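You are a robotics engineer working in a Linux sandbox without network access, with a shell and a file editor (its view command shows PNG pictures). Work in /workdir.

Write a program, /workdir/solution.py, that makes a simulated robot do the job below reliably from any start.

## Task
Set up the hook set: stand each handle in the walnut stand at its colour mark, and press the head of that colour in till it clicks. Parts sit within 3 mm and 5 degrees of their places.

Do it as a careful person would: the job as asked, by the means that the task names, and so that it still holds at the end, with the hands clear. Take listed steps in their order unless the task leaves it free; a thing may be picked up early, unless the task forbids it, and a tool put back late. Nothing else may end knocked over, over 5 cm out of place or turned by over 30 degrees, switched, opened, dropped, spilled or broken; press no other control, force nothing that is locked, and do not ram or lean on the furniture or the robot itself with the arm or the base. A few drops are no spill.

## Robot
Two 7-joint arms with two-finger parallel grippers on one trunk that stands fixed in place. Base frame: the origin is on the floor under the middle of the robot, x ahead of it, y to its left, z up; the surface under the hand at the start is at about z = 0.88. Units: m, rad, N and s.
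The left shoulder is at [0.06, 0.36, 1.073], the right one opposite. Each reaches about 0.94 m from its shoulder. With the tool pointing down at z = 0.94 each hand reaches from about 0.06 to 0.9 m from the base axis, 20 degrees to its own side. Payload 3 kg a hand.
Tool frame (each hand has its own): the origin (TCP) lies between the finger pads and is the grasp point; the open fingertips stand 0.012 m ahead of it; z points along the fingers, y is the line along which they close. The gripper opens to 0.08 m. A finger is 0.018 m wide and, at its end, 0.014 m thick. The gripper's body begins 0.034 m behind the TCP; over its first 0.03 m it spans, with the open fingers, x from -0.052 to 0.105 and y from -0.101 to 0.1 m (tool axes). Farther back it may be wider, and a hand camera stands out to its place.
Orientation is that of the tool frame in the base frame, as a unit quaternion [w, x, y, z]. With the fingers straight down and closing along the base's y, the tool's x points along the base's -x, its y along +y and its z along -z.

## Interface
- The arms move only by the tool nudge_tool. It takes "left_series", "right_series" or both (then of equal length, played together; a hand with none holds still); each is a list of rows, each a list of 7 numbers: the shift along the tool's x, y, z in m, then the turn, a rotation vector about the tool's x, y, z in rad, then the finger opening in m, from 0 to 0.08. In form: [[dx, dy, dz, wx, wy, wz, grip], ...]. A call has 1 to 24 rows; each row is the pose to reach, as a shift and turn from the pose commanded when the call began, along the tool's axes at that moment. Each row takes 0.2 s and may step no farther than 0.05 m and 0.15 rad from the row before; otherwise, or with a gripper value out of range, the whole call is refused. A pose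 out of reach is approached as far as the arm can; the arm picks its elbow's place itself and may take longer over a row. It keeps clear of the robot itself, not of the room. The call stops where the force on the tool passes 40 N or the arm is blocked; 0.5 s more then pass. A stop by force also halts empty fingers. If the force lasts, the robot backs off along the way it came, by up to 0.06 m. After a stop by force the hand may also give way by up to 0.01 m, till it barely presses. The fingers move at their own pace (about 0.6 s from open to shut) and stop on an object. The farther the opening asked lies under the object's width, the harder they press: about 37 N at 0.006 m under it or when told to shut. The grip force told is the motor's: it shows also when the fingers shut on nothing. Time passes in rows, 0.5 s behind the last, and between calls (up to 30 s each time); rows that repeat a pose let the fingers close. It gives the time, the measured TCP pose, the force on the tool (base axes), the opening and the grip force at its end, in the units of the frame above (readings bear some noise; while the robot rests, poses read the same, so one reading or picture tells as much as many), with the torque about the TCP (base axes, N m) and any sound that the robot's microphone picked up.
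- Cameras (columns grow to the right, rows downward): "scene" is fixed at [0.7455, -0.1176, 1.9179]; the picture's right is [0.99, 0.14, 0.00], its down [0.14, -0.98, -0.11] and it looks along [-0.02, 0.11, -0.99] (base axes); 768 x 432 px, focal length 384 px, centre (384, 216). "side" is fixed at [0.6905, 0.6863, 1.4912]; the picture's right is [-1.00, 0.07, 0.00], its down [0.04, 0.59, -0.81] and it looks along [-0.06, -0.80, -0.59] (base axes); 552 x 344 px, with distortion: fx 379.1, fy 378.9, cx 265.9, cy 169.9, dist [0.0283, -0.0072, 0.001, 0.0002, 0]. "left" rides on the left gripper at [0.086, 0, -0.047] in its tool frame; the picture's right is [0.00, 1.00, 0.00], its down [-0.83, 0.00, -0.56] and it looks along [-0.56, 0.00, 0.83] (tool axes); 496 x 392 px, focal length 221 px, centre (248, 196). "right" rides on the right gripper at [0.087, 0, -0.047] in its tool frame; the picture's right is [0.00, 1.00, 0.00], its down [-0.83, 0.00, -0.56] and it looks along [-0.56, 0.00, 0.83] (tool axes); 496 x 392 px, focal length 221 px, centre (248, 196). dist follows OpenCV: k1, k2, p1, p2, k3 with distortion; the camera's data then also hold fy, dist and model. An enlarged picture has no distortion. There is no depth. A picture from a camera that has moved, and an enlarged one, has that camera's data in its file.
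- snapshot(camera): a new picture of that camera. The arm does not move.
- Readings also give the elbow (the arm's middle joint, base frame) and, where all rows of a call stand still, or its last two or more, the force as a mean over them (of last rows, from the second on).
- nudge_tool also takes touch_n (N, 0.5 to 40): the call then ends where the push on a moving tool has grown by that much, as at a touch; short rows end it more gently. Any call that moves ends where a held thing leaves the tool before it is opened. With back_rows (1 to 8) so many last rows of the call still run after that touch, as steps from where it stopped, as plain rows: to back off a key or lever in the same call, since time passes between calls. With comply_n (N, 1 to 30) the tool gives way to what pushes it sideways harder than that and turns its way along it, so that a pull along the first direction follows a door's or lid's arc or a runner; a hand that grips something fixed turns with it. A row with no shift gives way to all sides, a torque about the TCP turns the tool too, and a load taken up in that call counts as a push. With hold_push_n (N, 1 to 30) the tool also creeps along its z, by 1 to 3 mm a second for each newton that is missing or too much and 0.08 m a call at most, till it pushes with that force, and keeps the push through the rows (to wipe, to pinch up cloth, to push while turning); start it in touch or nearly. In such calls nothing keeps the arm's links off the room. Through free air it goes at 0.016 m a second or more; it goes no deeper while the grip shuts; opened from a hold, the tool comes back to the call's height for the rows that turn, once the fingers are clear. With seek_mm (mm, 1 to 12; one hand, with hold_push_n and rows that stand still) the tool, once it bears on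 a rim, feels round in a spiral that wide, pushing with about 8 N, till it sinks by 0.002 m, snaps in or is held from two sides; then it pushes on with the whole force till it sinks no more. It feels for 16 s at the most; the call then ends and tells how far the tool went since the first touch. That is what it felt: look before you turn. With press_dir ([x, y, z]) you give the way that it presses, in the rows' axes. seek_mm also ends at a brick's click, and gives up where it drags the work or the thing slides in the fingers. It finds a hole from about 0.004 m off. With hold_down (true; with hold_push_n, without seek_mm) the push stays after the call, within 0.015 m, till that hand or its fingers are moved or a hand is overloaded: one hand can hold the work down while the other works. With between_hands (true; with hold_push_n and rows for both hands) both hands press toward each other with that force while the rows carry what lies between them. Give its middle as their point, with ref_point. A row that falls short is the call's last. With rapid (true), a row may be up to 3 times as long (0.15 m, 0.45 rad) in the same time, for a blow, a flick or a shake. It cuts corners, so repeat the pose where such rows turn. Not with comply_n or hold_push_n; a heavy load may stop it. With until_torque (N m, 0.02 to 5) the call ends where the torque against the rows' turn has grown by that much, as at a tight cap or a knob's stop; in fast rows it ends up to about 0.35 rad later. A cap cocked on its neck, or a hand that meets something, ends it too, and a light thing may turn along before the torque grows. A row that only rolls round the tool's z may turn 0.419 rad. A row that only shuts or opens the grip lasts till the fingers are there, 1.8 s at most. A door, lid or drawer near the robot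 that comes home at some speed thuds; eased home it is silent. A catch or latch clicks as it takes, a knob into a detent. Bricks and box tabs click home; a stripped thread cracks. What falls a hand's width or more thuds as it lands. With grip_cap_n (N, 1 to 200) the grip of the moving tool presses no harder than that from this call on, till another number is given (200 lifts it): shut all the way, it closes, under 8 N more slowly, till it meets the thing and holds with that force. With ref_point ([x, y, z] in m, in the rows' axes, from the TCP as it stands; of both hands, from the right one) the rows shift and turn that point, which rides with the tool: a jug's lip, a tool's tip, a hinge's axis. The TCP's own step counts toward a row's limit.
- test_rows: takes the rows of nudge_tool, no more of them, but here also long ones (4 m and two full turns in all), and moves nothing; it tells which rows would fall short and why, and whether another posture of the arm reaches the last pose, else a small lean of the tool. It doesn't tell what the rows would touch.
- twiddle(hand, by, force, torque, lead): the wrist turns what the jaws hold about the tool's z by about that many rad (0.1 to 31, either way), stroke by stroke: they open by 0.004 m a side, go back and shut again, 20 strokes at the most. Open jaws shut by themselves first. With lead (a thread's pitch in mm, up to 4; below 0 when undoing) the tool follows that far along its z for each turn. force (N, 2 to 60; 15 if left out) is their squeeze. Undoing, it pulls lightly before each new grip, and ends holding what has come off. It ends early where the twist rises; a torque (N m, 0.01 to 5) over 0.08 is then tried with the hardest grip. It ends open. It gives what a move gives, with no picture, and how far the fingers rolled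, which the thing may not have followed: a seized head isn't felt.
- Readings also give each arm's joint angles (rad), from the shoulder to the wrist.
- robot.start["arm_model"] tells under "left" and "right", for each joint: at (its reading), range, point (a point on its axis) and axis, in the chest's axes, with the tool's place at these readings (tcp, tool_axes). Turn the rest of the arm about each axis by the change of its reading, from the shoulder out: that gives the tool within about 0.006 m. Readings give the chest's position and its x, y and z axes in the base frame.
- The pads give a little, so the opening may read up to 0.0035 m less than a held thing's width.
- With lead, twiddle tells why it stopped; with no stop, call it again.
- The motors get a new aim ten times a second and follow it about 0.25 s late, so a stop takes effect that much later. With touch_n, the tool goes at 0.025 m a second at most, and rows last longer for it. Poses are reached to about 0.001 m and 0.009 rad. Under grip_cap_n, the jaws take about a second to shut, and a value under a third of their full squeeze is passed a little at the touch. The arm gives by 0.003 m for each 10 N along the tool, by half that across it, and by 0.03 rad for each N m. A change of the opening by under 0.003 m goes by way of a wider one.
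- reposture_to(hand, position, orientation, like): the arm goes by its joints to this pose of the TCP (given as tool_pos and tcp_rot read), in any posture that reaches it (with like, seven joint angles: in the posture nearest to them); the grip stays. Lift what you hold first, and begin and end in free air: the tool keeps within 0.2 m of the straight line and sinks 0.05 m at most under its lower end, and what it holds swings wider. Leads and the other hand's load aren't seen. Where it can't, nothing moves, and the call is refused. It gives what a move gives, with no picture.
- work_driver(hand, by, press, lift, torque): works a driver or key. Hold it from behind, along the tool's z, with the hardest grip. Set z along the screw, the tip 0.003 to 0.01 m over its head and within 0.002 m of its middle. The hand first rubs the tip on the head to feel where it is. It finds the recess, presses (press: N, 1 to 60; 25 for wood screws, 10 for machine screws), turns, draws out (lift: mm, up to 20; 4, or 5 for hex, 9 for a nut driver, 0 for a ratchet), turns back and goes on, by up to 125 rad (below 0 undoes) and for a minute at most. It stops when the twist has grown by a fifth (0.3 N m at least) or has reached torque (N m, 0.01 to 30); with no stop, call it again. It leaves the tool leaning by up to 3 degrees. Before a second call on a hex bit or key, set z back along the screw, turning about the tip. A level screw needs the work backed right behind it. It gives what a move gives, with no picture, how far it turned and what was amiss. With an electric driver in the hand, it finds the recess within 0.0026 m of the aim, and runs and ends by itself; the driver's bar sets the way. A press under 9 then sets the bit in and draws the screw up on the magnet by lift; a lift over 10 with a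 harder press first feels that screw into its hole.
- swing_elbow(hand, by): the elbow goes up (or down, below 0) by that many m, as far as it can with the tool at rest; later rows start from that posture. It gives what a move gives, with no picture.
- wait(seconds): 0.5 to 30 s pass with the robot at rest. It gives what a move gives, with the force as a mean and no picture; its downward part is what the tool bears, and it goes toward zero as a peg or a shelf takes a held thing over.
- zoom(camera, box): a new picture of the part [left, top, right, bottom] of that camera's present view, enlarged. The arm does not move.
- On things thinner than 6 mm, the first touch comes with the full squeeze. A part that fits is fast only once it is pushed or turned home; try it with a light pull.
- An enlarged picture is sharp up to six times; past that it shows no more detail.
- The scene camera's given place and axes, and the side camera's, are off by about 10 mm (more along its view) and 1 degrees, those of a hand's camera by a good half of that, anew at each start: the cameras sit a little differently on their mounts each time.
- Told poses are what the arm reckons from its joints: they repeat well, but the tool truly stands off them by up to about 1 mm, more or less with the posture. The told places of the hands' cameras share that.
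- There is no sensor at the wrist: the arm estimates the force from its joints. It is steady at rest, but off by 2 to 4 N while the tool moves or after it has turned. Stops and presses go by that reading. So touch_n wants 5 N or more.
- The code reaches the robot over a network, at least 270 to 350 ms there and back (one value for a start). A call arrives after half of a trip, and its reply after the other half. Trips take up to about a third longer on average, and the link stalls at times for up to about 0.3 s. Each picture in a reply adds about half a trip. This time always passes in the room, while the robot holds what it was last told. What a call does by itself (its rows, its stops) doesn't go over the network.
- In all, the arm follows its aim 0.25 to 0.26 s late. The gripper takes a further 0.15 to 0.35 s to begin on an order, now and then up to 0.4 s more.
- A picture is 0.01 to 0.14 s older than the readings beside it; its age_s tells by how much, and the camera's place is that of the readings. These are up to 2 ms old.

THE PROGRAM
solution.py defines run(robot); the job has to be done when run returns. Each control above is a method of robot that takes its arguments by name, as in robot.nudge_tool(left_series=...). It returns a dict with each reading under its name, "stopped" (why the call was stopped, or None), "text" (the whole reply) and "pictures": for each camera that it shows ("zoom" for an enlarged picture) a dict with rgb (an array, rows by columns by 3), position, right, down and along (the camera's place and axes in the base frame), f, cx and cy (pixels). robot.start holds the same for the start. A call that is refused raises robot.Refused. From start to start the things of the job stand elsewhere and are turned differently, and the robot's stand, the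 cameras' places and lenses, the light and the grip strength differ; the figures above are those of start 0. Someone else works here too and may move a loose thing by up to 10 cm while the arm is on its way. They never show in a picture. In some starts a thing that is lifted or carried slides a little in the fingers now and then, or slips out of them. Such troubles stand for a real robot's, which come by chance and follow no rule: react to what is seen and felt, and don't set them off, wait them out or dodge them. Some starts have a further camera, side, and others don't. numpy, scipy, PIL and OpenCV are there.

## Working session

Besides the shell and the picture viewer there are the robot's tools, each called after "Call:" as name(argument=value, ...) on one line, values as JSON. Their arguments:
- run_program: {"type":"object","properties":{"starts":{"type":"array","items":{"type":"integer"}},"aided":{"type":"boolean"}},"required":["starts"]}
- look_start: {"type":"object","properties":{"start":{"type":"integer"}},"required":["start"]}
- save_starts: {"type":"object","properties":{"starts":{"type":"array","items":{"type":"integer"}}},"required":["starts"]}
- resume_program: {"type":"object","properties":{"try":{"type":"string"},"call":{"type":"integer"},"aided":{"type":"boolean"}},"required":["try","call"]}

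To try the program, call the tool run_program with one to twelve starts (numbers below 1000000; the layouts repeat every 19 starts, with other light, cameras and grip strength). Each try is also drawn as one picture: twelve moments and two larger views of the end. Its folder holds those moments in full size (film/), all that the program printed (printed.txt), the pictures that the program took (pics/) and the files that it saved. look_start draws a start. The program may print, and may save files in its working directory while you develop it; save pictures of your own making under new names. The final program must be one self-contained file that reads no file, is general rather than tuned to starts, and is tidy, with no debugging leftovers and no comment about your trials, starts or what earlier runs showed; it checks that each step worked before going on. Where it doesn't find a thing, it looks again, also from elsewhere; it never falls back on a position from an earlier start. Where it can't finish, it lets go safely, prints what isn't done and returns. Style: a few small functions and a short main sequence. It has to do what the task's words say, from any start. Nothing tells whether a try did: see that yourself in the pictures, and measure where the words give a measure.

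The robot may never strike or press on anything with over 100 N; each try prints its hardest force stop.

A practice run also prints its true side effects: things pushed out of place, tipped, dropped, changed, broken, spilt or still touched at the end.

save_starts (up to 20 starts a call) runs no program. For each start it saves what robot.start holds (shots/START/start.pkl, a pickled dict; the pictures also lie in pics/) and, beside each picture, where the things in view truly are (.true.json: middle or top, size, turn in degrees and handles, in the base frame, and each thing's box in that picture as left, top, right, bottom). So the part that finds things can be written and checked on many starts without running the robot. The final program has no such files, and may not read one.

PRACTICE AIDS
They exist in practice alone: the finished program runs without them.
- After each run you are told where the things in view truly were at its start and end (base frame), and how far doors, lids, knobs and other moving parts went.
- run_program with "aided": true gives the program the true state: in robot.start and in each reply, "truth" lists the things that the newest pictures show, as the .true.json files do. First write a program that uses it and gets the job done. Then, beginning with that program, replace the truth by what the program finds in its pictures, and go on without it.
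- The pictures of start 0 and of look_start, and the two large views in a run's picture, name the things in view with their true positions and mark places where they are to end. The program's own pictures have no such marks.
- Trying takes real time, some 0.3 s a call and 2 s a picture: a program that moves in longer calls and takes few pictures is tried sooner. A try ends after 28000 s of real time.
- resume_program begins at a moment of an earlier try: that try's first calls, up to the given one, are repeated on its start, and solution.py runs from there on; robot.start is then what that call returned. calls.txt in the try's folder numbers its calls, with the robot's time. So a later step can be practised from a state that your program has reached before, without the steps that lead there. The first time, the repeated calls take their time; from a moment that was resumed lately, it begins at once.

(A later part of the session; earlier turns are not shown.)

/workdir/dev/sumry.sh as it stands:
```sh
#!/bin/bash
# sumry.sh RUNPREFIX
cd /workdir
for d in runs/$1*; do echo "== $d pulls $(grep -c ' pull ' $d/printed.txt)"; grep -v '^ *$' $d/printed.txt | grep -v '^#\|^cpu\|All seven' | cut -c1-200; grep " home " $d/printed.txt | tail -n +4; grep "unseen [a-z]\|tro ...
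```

Call:
run_program(starts=[7,19,20,21,22,23,24,25,26,27,28,29], aided=true)

```text
start 7: the program ran to its end; ended at 654 s after 325 calls; force stops 0; side effects: none; picture: runs/015_start7/film.png
truly, at the start (base frame, m): walnut hook stand middle [0.839, 0.064, 0.902], turned 82.0 degrees; hook handle middle [0.812, 0.395, 0.932], turned -110.0 degrees; hook handle middle [0.759, 0.388, 0.932], turned -110.0 degrees; hook handle middle [0.78, 0.304, 0.932], turned -110.0 degrees; hook handle middle [0.726, 0.298, 0.932], turned -110.0 degrees; hook handle middle [0.775, 0.434, 0.932], turned -110.0 degrees; hook handle middle [0.796, 0.35, 0.932], turned -110.0 degrees; hook handle middle [0.743, 0.343, 0.932], turned -110.0 degrees; hook head middle [0.712, -0.259, 0.933], turned -53.0 degrees; hook head middle [0.736, -0.211, 0.933], turned -53.0 degrees; hook head middle [0.655, -0.182, 0.933], turned -53.0 degrees; hook head middle [0.707, -0.173, 0.933], turned -53.0 degrees; hook head middle [0.765, -0.249, 0.933], turned -53.0 degrees; hook head middle [0.741, -0.297, 0.933], turned -53.0 degrees; hook head middle [0.683, -0.221, 0.933], turned -53.0 degrees; head block middle [0.717, -0.225, 0.892], turned -53.0 degrees
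truly, at the end (base frame, m): walnut hook stand middle [0.812, 0.062, 0.902], turned 78.0 degrees; hook handle middle [0.77, -0.064, 0.938], turned -148.0 degrees; hook handle middle [0.779, -0.021, 0.938], turned -148.0 degrees; hook handle middle [0.789, 0.022, 0.938], turned -134.0 degrees; hook handle middle [0.798, 0.065, 0.938], turned -139.0 degrees; hook handle middle [0.808, 0.108, 0.938], turned -150.0 degrees; hook handle middle [0.817, 0.151, 0.938], turned -129.0 degrees; hook handle middle [0.826, 0.194, 0.938], turned -117.0 degrees; hook head middle [0.77, -0.064, 1.013], turned -38.0 degrees; hook head middle [0.779, -0.021, 1.013], turned -42.0 degrees; hook head middle [0.789, 0.022, 1.014], turned -44.0 degrees; hook head middle [0.798, 0.065, 1.014], turned -59.0 degrees; hook head middle [0.808, 0.108, 1.013], turned -47.0 degrees; hook head middle [0.817, 0.151, 1.014], turned -41.0 degrees; hook head middle [0.826, 0.194, 1.014], turned -38.0 degrees; handle block middle [0.773, 0.358, 0.895], turned -110.0 degrees

start 19: the program ran to its end; ended at 1068 s after 597 calls; force stops 0; side effects: none; picture: runs/015_start19/film.png
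truly, at the start (base frame, m): walnut hook stand middle [0.792, -0.062, 0.902], turned -62.0 degrees; hook handle middle [0.707, 0.315, 0.932], turned -57.0 degrees; hook handle middle [0.68, 0.268, 0.932], turned -57.0 degrees; hook handle middle [0.76, 0.234, 0.932], turned -57.0 degrees; hook handle middle [0.733, 0.188, 0.932], turned -57.0 degrees; hook handle middle [0.654, 0.308, 0.932], turned -57.0 degrees; hook handle middle [0.734, 0.274, 0.932], turned -57.0 degrees; hook handle middle [0.707, 0.228, 0.932], turned -57.0 degrees; hook head middle [0.786, -0.371, 0.933], turned -89.0 degrees; hook head middle [0.834, -0.346, 0.933], turned -89.0 degrees; hook head middle [0.785, -0.275, 0.933], turned -89.0 degrees; hook head middle [0.833, -0.298, 0.933], turned -89.0 degrees; hook head middle [0.834, -0.394, 0.933], turned -89.0 degrees; hook head middle [0.787, -0.419, 0.933], turned -89.0 degrees; hook head middle [0.785, -0.323, 0.933], turned -89.0 degrees; handle block middle [0.714, 0.261, 0.895], turned -57.0 degrees
truly, at the end (base frame, m): walnut hook stand middle [0.784, -0.061, 0.902], turned -56.0 degrees; hook handle middle [0.721, 0.057, 0.938], turned -70.0 degrees; hook handle middle [0.746, 0.02, 0.938], turned -71.0 degrees; hook handle middle [0.771, -0.017, 0.938], turned -101.0 degrees; hook handle middle [0.796, -0.053, 0.938], turned -67.0 degrees; hook handle middle [0.82, -0.089, 0.938], turned -82.0 degrees; hook handle middle [0.845, -0.125, 0.938], turned -82.0 degrees; hook handle middle [0.705, 0.228, 0.932], turned 26.0 degrees; hook head middle [0.721, 0.057, 1.013], turned -56.0 degrees; hook head middle [0.746, 0.02, 1.013], turned -62.0 degrees; hook head middle [0.771, -0.017, 1.013], turned -71.0 degrees;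 hook head middle [0.796, -0.053, 1.013], turned -71.0 degrees; hook head middle [0.82, -0.089, 1.014], turned -67.0 degrees; hook head middle [0.845, -0.125, 1.014], turned -67.0 degrees; hook head middle [0.785, -0.323, 0.933], turned -89.0 degrees; handle block middle [0.713, 0.261, 0.895], turned -57.0 degrees

start 20: the program ran to its end; ended at 797 s after 406 calls; force stops 0; side effects: none; picture: runs/015_start20/film.png
truly, at the start (base frame, m): walnut hook stand middle [0.86, -0.056, 0.902], turned 0.0 degrees; hook handle middle [0.806, 0.255, 0.932], turned -123.0 degrees; hook handle middle [0.753, 0.261, 0.932], turned -123.0 degrees; hook handle middle [0.753, 0.174, 0.932], turned -123.0 degrees; hook handle middle [0.7, 0.181, 0.932], turned -123.0 degrees; hook handle middle [0.779, 0.301, 0.932], turned -123.0 degrees; hook handle middle [0.78, 0.215, 0.932], turned -123.0 degrees; hook handle middle [0.727, 0.221, 0.932], turned -123.0 degrees; hook head middle [0.791, -0.318, 0.933], turned -90.0 degrees; hook head middle [0.839, -0.293, 0.933], turned -90.0 degrees; hook head middle [0.79, -0.222, 0.933], turned -90.0 degrees; hook head middle [0.839, -0.245, 0.933], turned -90.0 degrees; hook head middle [0.839, -0.341, 0.933], turned -90.0 degrees; hook head middle [0.792, -0.366, 0.933], turned -90.0 degrees; hook head middle [0.791, -0.27, 0.933], turned -90.0 degrees; head block middle [0.815, -0.294, 0.892], turned -90.0 degrees
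truly, at the end (base frame, m): walnut hook stand middle [0.85, -0.041, 0.902], turned 12.0 degrees; hook handle middle [0.718, -0.054, 0.938], turned -85.0 degrees; hook handle middle [0.761, -0.045, 0.938], turned -129.0 degrees; hook handle middle [0.803, -0.036, 0.938], turned -153.0 degrees; hook handle middle [0.847, -0.027, 0.938], turned -124.0 degrees; hook handle middle [0.802, 0.106, 0.889], turned -10.0 degrees; hook handle middle [0.933, -0.009, 0.938], turned -171.0 degrees; hook handle middle [0.977, 0.0, 0.938], turned -155.0 degrees; hook head middle [0.718, -0.054, 1.013], turned -69.0 degrees; hook head middle [0.761, -0.045, 1.013], turned -71.0 degrees; hook head middle [0.803, -0.036, 1.013], turned -77.0 degrees; hook head middle [0.847, -0.027, 1.014], turned -113.0 degrees; hook head middle [0.839, -0.341, 0.933], turned -90.0 degrees; hook head middle [0.933, -0.009, 1.014], turned -103.0 degrees; hook head middle [0.977, 0.0, 1.014], turned -101.0 degrees; head block middle [0.815, -0.293, 0.892], turned -90.0 degrees

start 21: the program ran to its end; ended at 655 s after 324 calls; force stops 0; side effects: none; picture: runs/015_start21/film.png
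truly, at the start (base frame, m): walnut hook stand middle [0.796, -0.024, 0.902], turned 166.0 degrees; hook handle middle [0.712, 0.361, 0.932], turned -58.0 degrees; hook handle middle [0.684, 0.315, 0.932], turned -58.0 degrees; hook handle middle [0.762, 0.279, 0.932], turned -58.0 degrees; hook handle middle [0.734, 0.234, 0.932], turned -58.0 degrees; hook handle middle [0.658, 0.356, 0.932], turned -58.0 degrees; hook handle middle [0.737, 0.32, 0.932], turned -58.0 degrees; hook handle middle [0.709, 0.274, 0.932], turned -58.0 degrees; hook head middle [0.728, -0.282, 0.933], turned -70.0 degrees; hook head middle [0.765, -0.243, 0.933], turned -70.0 degrees; hook head middle [0.695, -0.191, 0.933], turned -70.0 degrees; hook head middle [0.748, -0.197, 0.933], turned -70.0 degrees; hook head middle [0.781, -0.288, 0.933], turned -70.0 degrees; hook head middle [0.744, -0.327, 0.933], turned -70.0 degrees; hook head middle [0.711, -0.236, 0.933], turned -70.0 degrees; head block middle [0.742, -0.251, 0.892], turned -70.0 degrees
truly, at the end (base frame, m): walnut hook stand middle [0.772, -0.024, 0.902], turned 149.0 degrees; hook handle middle [0.879, -0.103, 0.938], turned -99.0 degrees; hook handle middle [0.84, -0.081, 0.938], turned -87.0 degrees; hook handle middle [0.803, -0.058, 0.938], turned -83.0 degrees; hook handle middle [0.765, -0.036, 0.938], turned -94.0 degrees; hook handle middle [0.727, -0.013, 0.938], turned -105.0 degrees; hook handle middle [0.689, 0.01, 0.938], turned -106.0 degrees; hook handle middle [0.651, 0.032, 0.938], turned -106.0 degrees; hook head middle [0.879, -0.103, 1.013], turned -59.0 degrees; hook head middle [0.84, -0.081, 1.013], turned -59.0 degrees; hook head middle [0.803, -0.058, 1.013], turned -63.0 degrees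; hook head middle [0.765, -0.036, 1.014], turned -58.0 degrees; hook head middle [0.727, -0.013, 1.014], turned -49.0 degrees; hook head middle [0.689, 0.01, 1.013], turned -43.0 degrees; hook head middle [0.651, 0.032, 1.013], turned -46.0 degrees; handle block middle [0.717, 0.307, 0.895], turned -58.0 degrees

start 22: the program ran to its end; ended at 693 s after 337 calls; force stops 0; side effects: none; picture: runs/015_start22/film.png
truly, at the start (base frame, m): walnut hook stand middle [0.841, 0.059, 0.902], turned -77.0 degrees; hook handle middle [0.832, 0.412, 0.932], turned -98.0 degrees; hook handle middle [0.781, 0.395, 0.932], turned -98.0 degrees; hook handle middle [0.819, 0.317, 0.932], turned -98.0 degrees; hook handle middle [0.768, 0.3, 0.932], turned -98.0 degrees; hook handle middle [0.788, 0.442, 0.932], turned -98.0 degrees; hook handle middle [0.825, 0.364, 0.932], turned -98.0 degrees; hook handle middle [0.774, 0.347, 0.932], turned -98.0 degrees; hook head middle [0.703, -0.283, 0.933], turned -77.0 degrees; hook head middle [0.744, -0.249, 0.933], turned -77.0 degrees; hook head middle [0.682, -0.189, 0.933], turned -77.0 degrees; hook head middle [0.734, -0.202, 0.933], turned -77.0 degrees; hook head middle [0.755, -0.296, 0.933], turned -77.0 degrees; hook head middle [0.713, -0.33, 0.933], turned -77.0 degrees; hook head middle [0.692, -0.236, 0.933], turned -77.0 degrees; head block middle [0.721, -0.254, 0.892], turned -77.0 degrees
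truly, at the end (base frame, m): walnut hook stand middle [0.826, 0.054, 0.902], turned -77.0 degrees; hook handle middle [0.811, 0.186, 0.938], turned -109.0 degrees; hook handle middle [0.82, 0.143, 0.938], turned -119.0 degrees; hook handle middle [0.83, 0.1, 0.938], turned -118.0 degrees; hook handle middle [0.84, 0.056, 0.938], turned -119.0 degrees; hook handle middle [0.849, 0.013, 0.938], turned -121.0 degrees; hook handle middle [0.858, -0.029, 0.938], turned -119.0 degrees; hook handle middle [0.869, -0.072, 0.938], turned -137.0 degrees; hook head middle [0.811, 0.186, 1.014], turned -27.0 degrees; hook head middle [0.82, 0.143, 1.014], turned -52.0 degrees; hook head middle [0.83, 0.1, 1.013], turned -61.0 degrees; hook head middle [0.84, 0.056, 1.014], turned -63.0 degrees; hook head middle [0.849, 0.013, 1.013], turned -55.0 degrees; hook head middle [0.859, -0.029, 1.014], turned -60.0 degrees; hook head middle [0.869, -0.071, 1.014], turned -87.0 degrees; handle block middle [0.801, 0.367, 0.895], turned -98.0 degrees

start 23: the program ran to its end; ended at 688 s after 344 calls; force stops 0; side effects: none; picture: runs/015_start23/film.png
truly, at the start (base frame, m): walnut hook stand middle [0.817, 0.051, 0.902], turned 47.0 degrees; hook handle middle [0.781, 0.437, 0.932], turned -89.0 degrees; hook handle middle [0.733, 0.412, 0.932], turned -89.0 degrees; hook handle middle [0.782, 0.341, 0.932], turned -89.0 degrees; hook handle middle [0.734, 0.316, 0.932], turned -89.0 degrees; hook handle middle [0.733, 0.46, 0.932], turned -89.0 degrees; hook handle middle [0.782, 0.389, 0.932], turned -89.0 degrees; hook handle middle [0.734, 0.364, 0.932], turned -89.0 degrees; hook head middle [0.728, -0.278, 0.933], turned -58.0 degrees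; hook head middle [0.756, -0.232, 0.933], turned -58.0 degrees; hook head middle [0.678, -0.196, 0.933], turned -58.0 degrees; hook head middle [0.731, -0.191, 0.933], turned -58.0 degrees; hook head middle [0.781, -0.273, 0.933], turned -58.0 degrees; hook head middle [0.753, -0.319, 0.933], turned -58.0 degrees; hook head middle [0.703, -0.237, 0.933], turned -58.0 degrees; head block middle [0.736, -0.245, 0.892], turned -58.0 degrees
truly, at the end (base frame, m): walnut hook stand middle [0.812, 0.054, 0.902], turned 58.0 degrees; hook handle middle [0.731, -0.051, 0.938], turned -110.0 degrees; hook handle middle [0.754, -0.014, 0.938], turned -107.0 degrees; hook handle middle [0.777, 0.023, 0.938], turned -99.0 degrees; hook handle middle [0.8, 0.061, 0.938], turned -96.0 degrees; hook handle middle [0.823, 0.099, 0.938], turned -113.0 degrees; hook handle middle [0.846, 0.136, 0.938], turned -99.0 degrees; hook handle middle [0.869, 0.173, 0.938], turned -99.0 degrees; hook head middle [0.731, -0.052, 1.014], turned -42.0 degrees; hook head middle [0.754, -0.014, 1.013], turned -44.0 degrees; hook head middle [0.777, 0.023, 1.013], turned -46.0 degrees; hook head middle [0.8, 0.061, 1.014], turned -42.0 degrees; hook head middle [0.823, 0.098, 1.014], turned -32.0 degrees; hook head middle [0.846, 0.136, 1.014], turned -29.0 degrees; hook head middle [0.869, 0.173, 1.014], turned -37.0 degrees; handle block middle [0.757, 0.389, 0.895], turned -89.0 degrees

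start 24: the program ran to its end; ended at 664 s after 317 calls; force stops 0; side effects: none; picture: runs/015_start24/film.png
truly, at the start (base frame, m): walnut hook stand middle [0.8, 0.05, 0.902], turned 141.0 degrees; hook handle middle [0.852, 0.377, 0.932], turned -120.0 degrees; hook handle middle [0.799, 0.381, 0.932], turned -120.0 degrees; hook handle middle [0.804, 0.294, 0.932], turned -120.0 degrees; hook handle middle [0.75, 0.298, 0.932], turned -120.0 degrees; hook handle middle [0.823, 0.422, 0.932], turned -120.0 degrees; hook handle middle [0.828, 0.336, 0.932], turned -120.0 degrees; hook handle middle [0.774, 0.339, 0.932], turned -120.0 degrees; hook head middle [0.708, -0.25, 0.933], turned -66.0 degrees; hook head middle [0.742, -0.209, 0.933], turned -66.0 degrees; hook head middle [0.669, -0.163, 0.933], turned -66.0 degrees; hook head middle [0.723, -0.165, 0.933], turned -66.0 degrees; hook head middle [0.762, -0.253, 0.933], turned -66.0 degrees; hook head middle [0.728, -0.294, 0.933], turned -66.0 degrees; hook head middle [0.689, -0.206, 0.933], turned -66.0 degrees; head block middle [0.72, -0.219, 0.892], turned -66.0 degrees
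truly, at the end (base frame, m): walnut hook stand middle [0.804, 0.051, 0.902], turned 142.0 degrees; hook handle middle [0.899, -0.041, 0.938], turned -146.0 degrees; hook handle middle [0.864, -0.014, 0.938], turned -146.0 degrees; hook handle middle [0.83, 0.013, 0.938], turned -139.0 degrees; hook handle middle [0.796, 0.04, 0.938], turned -138.0 degrees; hook handle middle [0.761, 0.067, 0.938], turned -146.0 degrees; hook handle middle [0.725, 0.094, 0.938], turned -139.0 degrees; hook handle middle [0.691, 0.121, 0.938], turned -139.0 degrees; hook head middle [0.899, -0.041, 1.013], turned -50.0 degrees; hook head middle [0.864, -0.014, 1.013], turned -51.0 degrees; hook head middle [0.83, 0.013, 1.013], turned -57.0 degrees; hook head middle [0.795, 0.04, 1.014], turned -51.0 degrees; hook head middle [0.761, 0.067, 1.014], turned -44.0 degrees; hook head middle [0.725, 0.094, 1.013], turned -37.0 degrees; hook head middle [0.691, 0.121, 1.014], turned -42.0 degrees; handle block middle [0.807, 0.347, 0.895], turned -121.0 degrees

start 25: the program ran to its end; ended at 718 s after 362 calls; force stops 0; side effects: none; picture: runs/015_start25/film.png
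truly, at the start (base frame, m): walnut hook stand middle [0.904, 0.017, 0.902], turned 100.0 degrees; hook handle middle [0.766, 0.244, 0.932], turned -95.0 degrees; hook handle middle [0.716, 0.224, 0.932], turned -95.0 degrees; hook handle middle [0.758, 0.148, 0.932], turned -95.0 degrees; hook handle middle [0.708, 0.128, 0.932], turned -95.0 degrees; hook handle middle [0.72, 0.272, 0.932], turned -95.0 degrees; hook handle middle [0.762, 0.196, 0.932], turned -95.0 degrees; hook handle middle [0.712, 0.176, 0.932], turned -95.0 degrees; hook head middle [0.675, -0.356, 0.933], turned -105.0 degrees; hook head middle [0.728, -0.345, 0.933], turned -105.0 degrees; hook head middle [0.7, -0.263, 0.933], turned -105.0 degrees; hook head middle [0.74, -0.299, 0.933], turned -105.0 degrees; hook head middle [0.716, -0.392, 0.933], turned -105.0 degrees; hook head middle [0.663, -0.403, 0.933], turned -105.0 degrees; hook head middle [0.688, -0.31, 0.933], turned -105.0 degrees; handle block middle [0.738, 0.198, 0.895], turned -95.0 degrees
truly, at the end (base frame, m): walnut hook stand middle [0.898, 0.008, 0.902], turned 92.0 degrees; hook handle middle [0.888, -0.125, 0.938], turned -103.0 degrees; hook handle middle [0.887, -0.081, 0.938], turned -103.0 degrees; hook handle middle [0.885, -0.037, 0.938], turned -103.0 degrees; hook handle middle [0.884, 0.007, 0.938], turned -103.0 degrees; hook handle middle [0.882, 0.051, 0.938], turned -122.0 degrees; hook handle middle [0.881, 0.095, 0.938], turned -103.0 degrees; hook handle middle [0.88, 0.14, 0.938], turned -84.0 degrees; hook head middle [0.889, -0.125, 1.013], turned -111.0 degrees; hook head middle [0.887, -0.081, 1.013], turned -110.0 degrees; hook head middle [0.885, -0.037, 1.014], turned -113.0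 degrees; hook head middle [0.884, 0.007, 1.014], turned -108.0 degrees; hook head middle [0.883, 0.051, 1.014], turned -97.0 degrees; hook head middle [0.881, 0.095, 1.014], turned -93.0 degrees; hook head middle [0.88, 0.139, 1.014], turned -76.0 degrees; head block middle [0.705, -0.339, 0.892], turned -105.0 degrees

start 26: the program ran to its end; ended at 623 s after 314 calls; force stops 0; side effects: none; picture: runs/015_start26/film.png
truly, at the start (base frame, m): walnut hook stand middle [0.839, 0.064, 0.902], turned 82.0 degrees; hook handle middle [0.812, 0.395, 0.932], turned -110.0 degrees; hook handle middle [0.759, 0.388, 0.932], turned -110.0 degrees; hook handle middle [0.78, 0.304, 0.932], turned -110.0 degrees; hook handle middle [0.726, 0.298, 0.932], turned -110.0 degrees; hook handle middle [0.775, 0.434, 0.932], turned -110.0 degrees; hook handle middle [0.796, 0.35, 0.932], turned -110.0 degrees; hook handle middle [0.743, 0.343, 0.932], turned -110.0 degrees; hook head middle [0.712, -0.259, 0.933], turned -53.0 degrees; hook head middle [0.736, -0.211, 0.933], turned -53.0 degrees; hook head middle [0.655, -0.182, 0.933], turned -53.0 degrees; hook head middle [0.707, -0.173, 0.933], turned -53.0 degrees; hook head middle [0.765, -0.249, 0.933], turned -53.0 degrees; hook head middle [0.741, -0.297, 0.933], turned -53.0 degrees; hook head middle [0.683, -0.221, 0.933], turned -53.0 degrees; head block middle [0.717, -0.225, 0.892], turned -53.0 degrees
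truly, at the end (base frame, m): walnut hook stand middle [0.817, 0.069, 0.902], turned 76.0 degrees; hook handle middle [0.771, -0.056, 0.938], turned -150.0 degrees; hook handle middle [0.782, -0.013, 0.938], turned -150.0 degrees; hook handle middle [0.792, 0.03, 0.938], turned -137.0 degrees; hook handle middle [0.803, 0.072, 0.938], turned -132.0 degrees; hook handle middle [0.814, 0.115, 0.938], turned -152.0 degrees; hook handle middle [0.825, 0.158, 0.938], turned -131.0 degrees; hook handle middle [0.836, 0.2, 0.938], turned -112.0 degrees; hook head middle [0.771, -0.056, 1.013], turned -39.0 degrees; hook head middle [0.782, -0.013, 1.013], turned -41.0 degrees; hook head middle [0.792, 0.03, 1.013], turned -43.0 degrees; hook head middle [0.803, 0.072, 1.013], turned -60.0 degrees; hook head middle [0.814, 0.115, 1.014], turned -48.0 degrees; hook head middle [0.825, 0.158, 1.013], turned -41.0 degrees; hook head middle [0.836, 0.2, 1.014], turned -33.0 degrees; handle block middle [0.773, 0.358, 0.895], turned -110.0 degrees

start 27: the program ran to its end; ended at 679 s after 323 calls; force stops 0; side effects: none; picture: runs/015_start27/film.png
truly, at the start (base frame, m): walnut hook stand middle [0.785, 0.083, 0.902], turned 172.0 degrees; hook handle middle [0.736, 0.362, 0.932], turned -92.0 degrees; hook handle middle [0.687, 0.34, 0.932], turned -92.0 degrees; hook handle middle [0.732, 0.266, 0.932], turned -92.0 degrees; hook handle middle [0.683, 0.244, 0.932], turned -92.0 degrees; hook handle middle [0.689, 0.388, 0.932], turned -92.0 degrees; hook handle middle [0.734, 0.314, 0.932], turned -92.0 degrees; hook handle middle [0.685, 0.292, 0.932], turned -92.0 degrees; hook head middle [0.781, -0.298, 0.933], turned -80.0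 degrees; hook head middle [0.824, -0.266, 0.933], turned -80.0 degrees; hook head middle [0.765, -0.203, 0.933], turned -80.0 degrees; hook head middle [0.816, -0.219, 0.933], turned -80.0 degrees; hook head middle [0.832, -0.313, 0.933], turned -80.0 degrees; hook head middle [0.789, -0.345, 0.933], turned -80.0 degrees; hook head middle [0.773, -0.25, 0.933], turned -80.0 degrees; handle block middle [0.71, 0.315, 0.895], turned -92.0 degrees
truly, at the end (base frame, m): walnut hook stand middle [0.786, 0.07, 0.902], turned 160.0 degrees; hook handle middle [0.906, 0.011, 0.938], turned -125.0 degrees; hook handle middle [0.864, 0.026, 0.938], turned -125.0 degrees; hook handle middle [0.823, 0.041, 0.938], turned -104.0 degrees; hook handle middle [0.781, 0.057, 0.938], turned -119.0 degrees; hook handle middle [0.74, 0.071, 0.938], turned -130.0 degrees; hook handle middle [0.698, 0.087, 0.938], turned -123.0 degrees; hook handle middle [0.657, 0.102, 0.938], turned -124.0 degrees; hook head middle [0.906, 0.011, 1.013], turned -57.0 degrees; hook head middle [0.864, 0.026, 1.013], turned -58.0 degrees; hook head middle [0.823, 0.041, 1.013], turned -61.0 degrees; hook head middle [0.781, 0.057, 1.013], turned -61.0 degrees; hook head middle [0.74, 0.071, 1.013], turned -50.0 degrees; hook head middle [0.699, 0.087, 1.013], turned -45.0 degrees; hook head middle [0.657, 0.102, 1.013], turned -52.0 degrees; handle block middle [0.71, 0.315, 0.895], turned -92.0 degrees

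start 28: the program ran to its end; ended at 658 s after 328 calls; force stops 0; side effects: none; picture: runs/015_start28/film.png
truly, at the start (base frame, m): walnut hook stand middle [0.813, 0.093, 0.902], turned -53.0 degrees; hook handle middle [0.839, 0.43, 0.932], turned -110.0 degrees; hook handle middle [0.786, 0.424, 0.932], turned -110.0 degrees; hook handle middle [0.806, 0.34, 0.932], turned -110.0 degrees; hook handle middle [0.752, 0.334, 0.932], turned -110.0 degrees; hook handle middle [0.802, 0.469, 0.932], turned -110.0 degrees; hook handle middle [0.822, 0.385, 0.932], turned -110.0 degrees; hook handle middle [0.769, 0.379, 0.932], turned -110.0 degrees; hook head middle [0.767, -0.252, 0.933], turned -97.0 degrees; hook head middle [0.818, -0.234, 0.933], turned -97.0 degrees; hook head middle [0.779, -0.157, 0.933], turned -97.0 degrees; hook head middle [0.824, -0.187, 0.933], turned -97.0 degrees; hook head middle [0.812, -0.282, 0.933], turned -97.0 degrees; hook head middle [0.761, -0.299, 0.933], turned -97.0 degrees; hook head middle [0.773, -0.204, 0.933], turned -97.0 degrees; head block middle [0.794, -0.231, 0.892], turned -97.0 degrees
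truly, at the end (base frame, m): walnut hook stand middle [0.788, 0.085, 0.902], turned -52.0 degrees; hook handle middle [0.718, 0.198, 0.938], turned -127.0 degrees; hook handle middle [0.745, 0.164, 0.938], turned -127.0 degrees; hook handle middle [0.772, 0.129, 0.938], turned -126.0 degrees; hook handle middle [0.8, 0.093, 0.938], turned -126.0 degrees; hook handle middle [0.825, 0.059, 0.938], turned -127.0 degrees; hook handle middle [0.853, 0.024, 0.938], turned -129.0 degrees; hook handle middle [0.88, -0.011, 0.938], turned -130.0 degrees; hook head middle [0.718, 0.198, 1.013], turned -57.0 degrees; hook head middle [0.745, 0.164, 1.014], turned -61.0 degrees; hook head middle [0.772, 0.129, 1.013], turned -69.0 degrees; hook head middle [0.799, 0.093, 1.014], turned -70.0 degrees; hook head middle [0.825, 0.059, 1.013], turned -67.0 degrees; hook head middle [0.853, 0.023, 1.014], turned -69.0 degrees; hook head middle [0.88, -0.011, 1.014], turned -79.0 degrees; handle block middle [0.8, 0.393, 0.895], turned -110.0 degrees

start 29: the program ran to its end; ended at 708 s after 347 calls; force stops 0; side effects: none; picture: runs/015_start29/film.png
truly, at the start (base frame, m): walnut hook stand middle [0.879, -0.025, 0.902], turned -91.0 degrees; hook handle middle [0.734, 0.354, 0.932], turned -109.0 degrees; hook handle middle [0.68, 0.346, 0.932], turned -109.0 degrees; hook handle middle [0.702, 0.263, 0.932], turned -109.0 degrees; hook handle middle [0.649, 0.256, 0.932], turned -109.0 degrees; hook handle middle [0.696, 0.392, 0.932], turned -109.0 degrees; hook handle middle [0.718, 0.308, 0.932], turned -109.0 degrees; hook handle middle [0.665, 0.301, 0.932], turned -109.0 degrees; hook head middle [0.705, -0.29, 0.933], turned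 -101.0 degrees; hook head middle [0.757, -0.276, 0.933], turned -101.0 degrees; hook head middle [0.723, -0.196, 0.933], turned -101.0 degrees; hook head middle [0.766, -0.229, 0.933], turned -101.0 degrees; hook head middle [0.747, -0.323, 0.933], turned -101.0 degrees; hook head middle [0.696, -0.337, 0.933], turned -101.0 degrees; hook head middle [0.714, -0.243, 0.933], turned -101.0 degrees; head block middle [0.733, -0.271, 0.892], turned -101.0 degrees
truly, at the end (base frame, m): walnut hook stand middle [0.873, 0.001, 0.902], turned -87.0 degrees; hook handle middle [0.879, 0.134, 0.938], turned -134.0 degrees; hook handle middle [0.882, 0.09, 0.938], turned -142.0 degrees; hook handle middle [0.884, 0.046, 0.938], turned -140.0 degrees; hook handle middle [0.887, 0.001, 0.938], turned -136.0 degrees; hook handle middle [0.888, -0.043, 0.938], turned -132.0 degrees; hook handle middle [0.891, -0.087, 0.938], turned -132.0 degrees; hook handle middle [0.893, -0.13, 0.938], turned -151.0 degrees; hook head middle [0.879, 0.134, 1.014], turned -53.0 degrees; hook head middle [0.882, 0.09, 1.014], turned -72.0 degrees; hook head middle [0.884, 0.046, 1.013], turned -83.0 degrees; hook head middle [0.887, 0.001, 1.013], turned -81.0 degrees; hook head middle [0.888, -0.043, 1.013], turned -79.0 degrees; hook head middle [0.891, -0.087, 1.013], turned -83.0 degrees; hook head middle [0.894, -0.13, 1.013], turned -94.0 degrees; handle block middle [0.695, 0.316, 0.895], turned -109.0 degrees
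```

```bash
cd /workdir; dev/sumry.sh 015; python dev/inhand.py '015*' | cut -c1-200 | tail -30; grep 'pull\|front' runs/015_start19/printed.txt | cut -c1-200
```

```text
== runs/015_start19 pulls 2
The pink handle: it does not go in
The pink handle: it does not go in
The pink handle: it does not go in
The pink handle: it slipped out of the fingers
The blue handle: it is not where it was seen
Not in place: pink handle, pink head
#127 press 8 32.5263 True False
#138 press 8 32.4426 True False
#149 press 8 32.7743 True False
#160 press 8 32.6944 True False
#171 press 8 34.8917 True False
#181 press 8 34.8273 True False
#194 trouble 
#213 press 8 32.6128 True False
#224 press 8 32.4659 True False
#235 press 8 32.4877 True False
#246 press 8 35.3994 True False
#257 press 8 34.8597 True False
#270 press 8 35.3382 True False
#282 trouble 
#301 press 8 34.3207 True False
#312 press 8 34.3415 True False
#323 press 8 34.3514 True False
#334 press 8 34.4821 True False
#345 press 8 34.5829 True False
#356 press 8 34.5111 True False
#368 trouble 
#379 trouble 
#394 press 8 32.0193 True False
#404 press 8 32.2466 True False
#414 press 8 34.4115 True False
#424 press 8 34.2485 True False
#434 press 8 34.3314 True False
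#450 trouble 
#588 unseen orange handle
#592 unseen orange handle
== runs/015_start20 pulls 9
The blue handle: it slipped out of the fingers
The blue handle: stopped in row 1 (left hand): the held thing left the tool; the commanded pose is now the measured one
The blue handle: it is not to be seen
The blue handle: it is not to be seen
Not in place: blue handle, blue head
#105 trouble 
#108 trouble 
#119 trouble 
#130 trouble 
#397 unseen pink head
#401 unseen pink head
== runs/015_start21 pulls 2
Not in place: red handle, yellow handle, pink handle
#309 unseen pink handle red handle yellow handle
#319 unseen pink handle red handle yellow handle
#323 unseen pink handle red handle yellow handle
== runs/015_start22 pulls 4
Not in place: orange handle, yellow handle, pink handle
#326 unseen pink handle red handle orange head purple handle orange handle red head yellow handle
#332 unseen pink handle red handle orange head purple handle orange handle red head yellow handle
#336 unseen pink handle orange handle yellow handle
== runs/015_start23 pulls 3
The red head: it slipped out of the fingers
#159 trouble 
#333 unseen pink handle red handle purple handle blue head pink head purple head
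#339 unseen pink handle purple handle blue head pink head purple head
== runs/015_start24 pulls 2
Not in place: yellow handle, pink handle
#302 unseen pink handle yellow handle
#312 unseen pink handle yellow handle
#316 unseen pink handle yellow handle
== runs/015_start25 pulls 5
Stopped: the stand is not to be seen
#33 home [0.9055 0.0203 1.7493]
#152 press 8 31.9571 True False
== runs/015_start26 pulls 2
Not in place: orange handle, yellow handle
#303 unseen pink handle purple head blue handle purple handle blue head orange handle green handle pink head yellow handle
#309 unseen pink handle purple head blue handle purple handle orange handle green handle pink head yellow handle
#313 unseen orange handle yellow handle
== runs/015_start27 pulls 3
Not in place: orange handle, yellow handle, pink handle
#308 unseen pink handle orange handle yellow handle
#318 unseen pink handle orange handle yellow handle
#322 unseen pink handle orange handle yellow handle
== runs/015_start28 pulls 3
#98 press 8 31.9944 True False
#317 unseen pink handle red handle orange head orange handle red head
#323 unseen red handle orange handle red head orange head
== runs/015_start29 pulls 5
#338 unseen pink handle red handle yellow handle
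#342 unseen pink handle red handle yellow handle
== runs/015_start7 pulls 2
The pink head: it is not to be seen
Not in place: orange handle, yellow handle, green handle, blue handle, purple handle, pink handle, blue head, purple head, pink head
#172 trouble 
#312 unseen pink handle purple head blue handle purple handle blue head orange handle green handle pink head yellow handle
#318 unseen pink handle purple head blue handle blue head purple handle orange handle green handle pink head yellow handle
#324 unseen pink handle purple head blue handle blue head purple handle orange handle green handle pink head yellow handle
015_start19 58 left hook handle [  0.1  -1.6 -18.7] tilt 2 lean 29.8 0.0129 26.2
015_start19 293 left hook handle [0.7 2.6 0.2] tilt 0 lean 30.1 0.0144 26.7
015_start20 106 STOP stopped in row 1 (left hand): the held thing left the tool; the commanded pose is now the measured one
015_start20 240 right hook head [-2.8  0.6 -0.4] tilt 0 lean 30.1 0.009 40.1
015_start20 366 right hook head [-2.5  0.2 -1.1] tilt 0 lean 29.6 0.0043 39.8
015_start22 77 left hook handle [ 0.2 -0.  -6.2] tilt 0 lean 30.2 0.0141 32.1
015_start23 157 STOP stopped in row 13 (right hand): the held thing left the tool; the commanded pose is now the measured one
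015_start28 101 left hook handle [ 3.  -0.9  0.3] tilt 3 lean 30.3 0.0136 43.4
/015_start7 92 left hook handle [-0.5  0.2 -4.8] tilt 6 lean 29.9 0.014 20.8
/015_start7 95 left hook handle [ 3.7  0.1 -3.8] tilt 0 lean 35.4 0.0139 20.7
#17 front 0.572
#33 front 0.57
#105 pull right yellow [ 0.7922 -0.0632 -1.0787] [-0.0863  0.0847  0.    ] [ 0.7114  0.0229 -0.9564] None
#110 pulled [ 0.7193  0.0232 -0.8823] [0.0079 0.0003 0.0741]
#478 pull left red [ 0.7207  0.0227 -0.8809] [ 0.0775 -0.0766  0.    ] [ 0.7877 -0.0601 -0.9727] None
#483 pulled [ 0.786  -0.0623 -0.9711] [-0.0018 -0.0022  0.0016]
```

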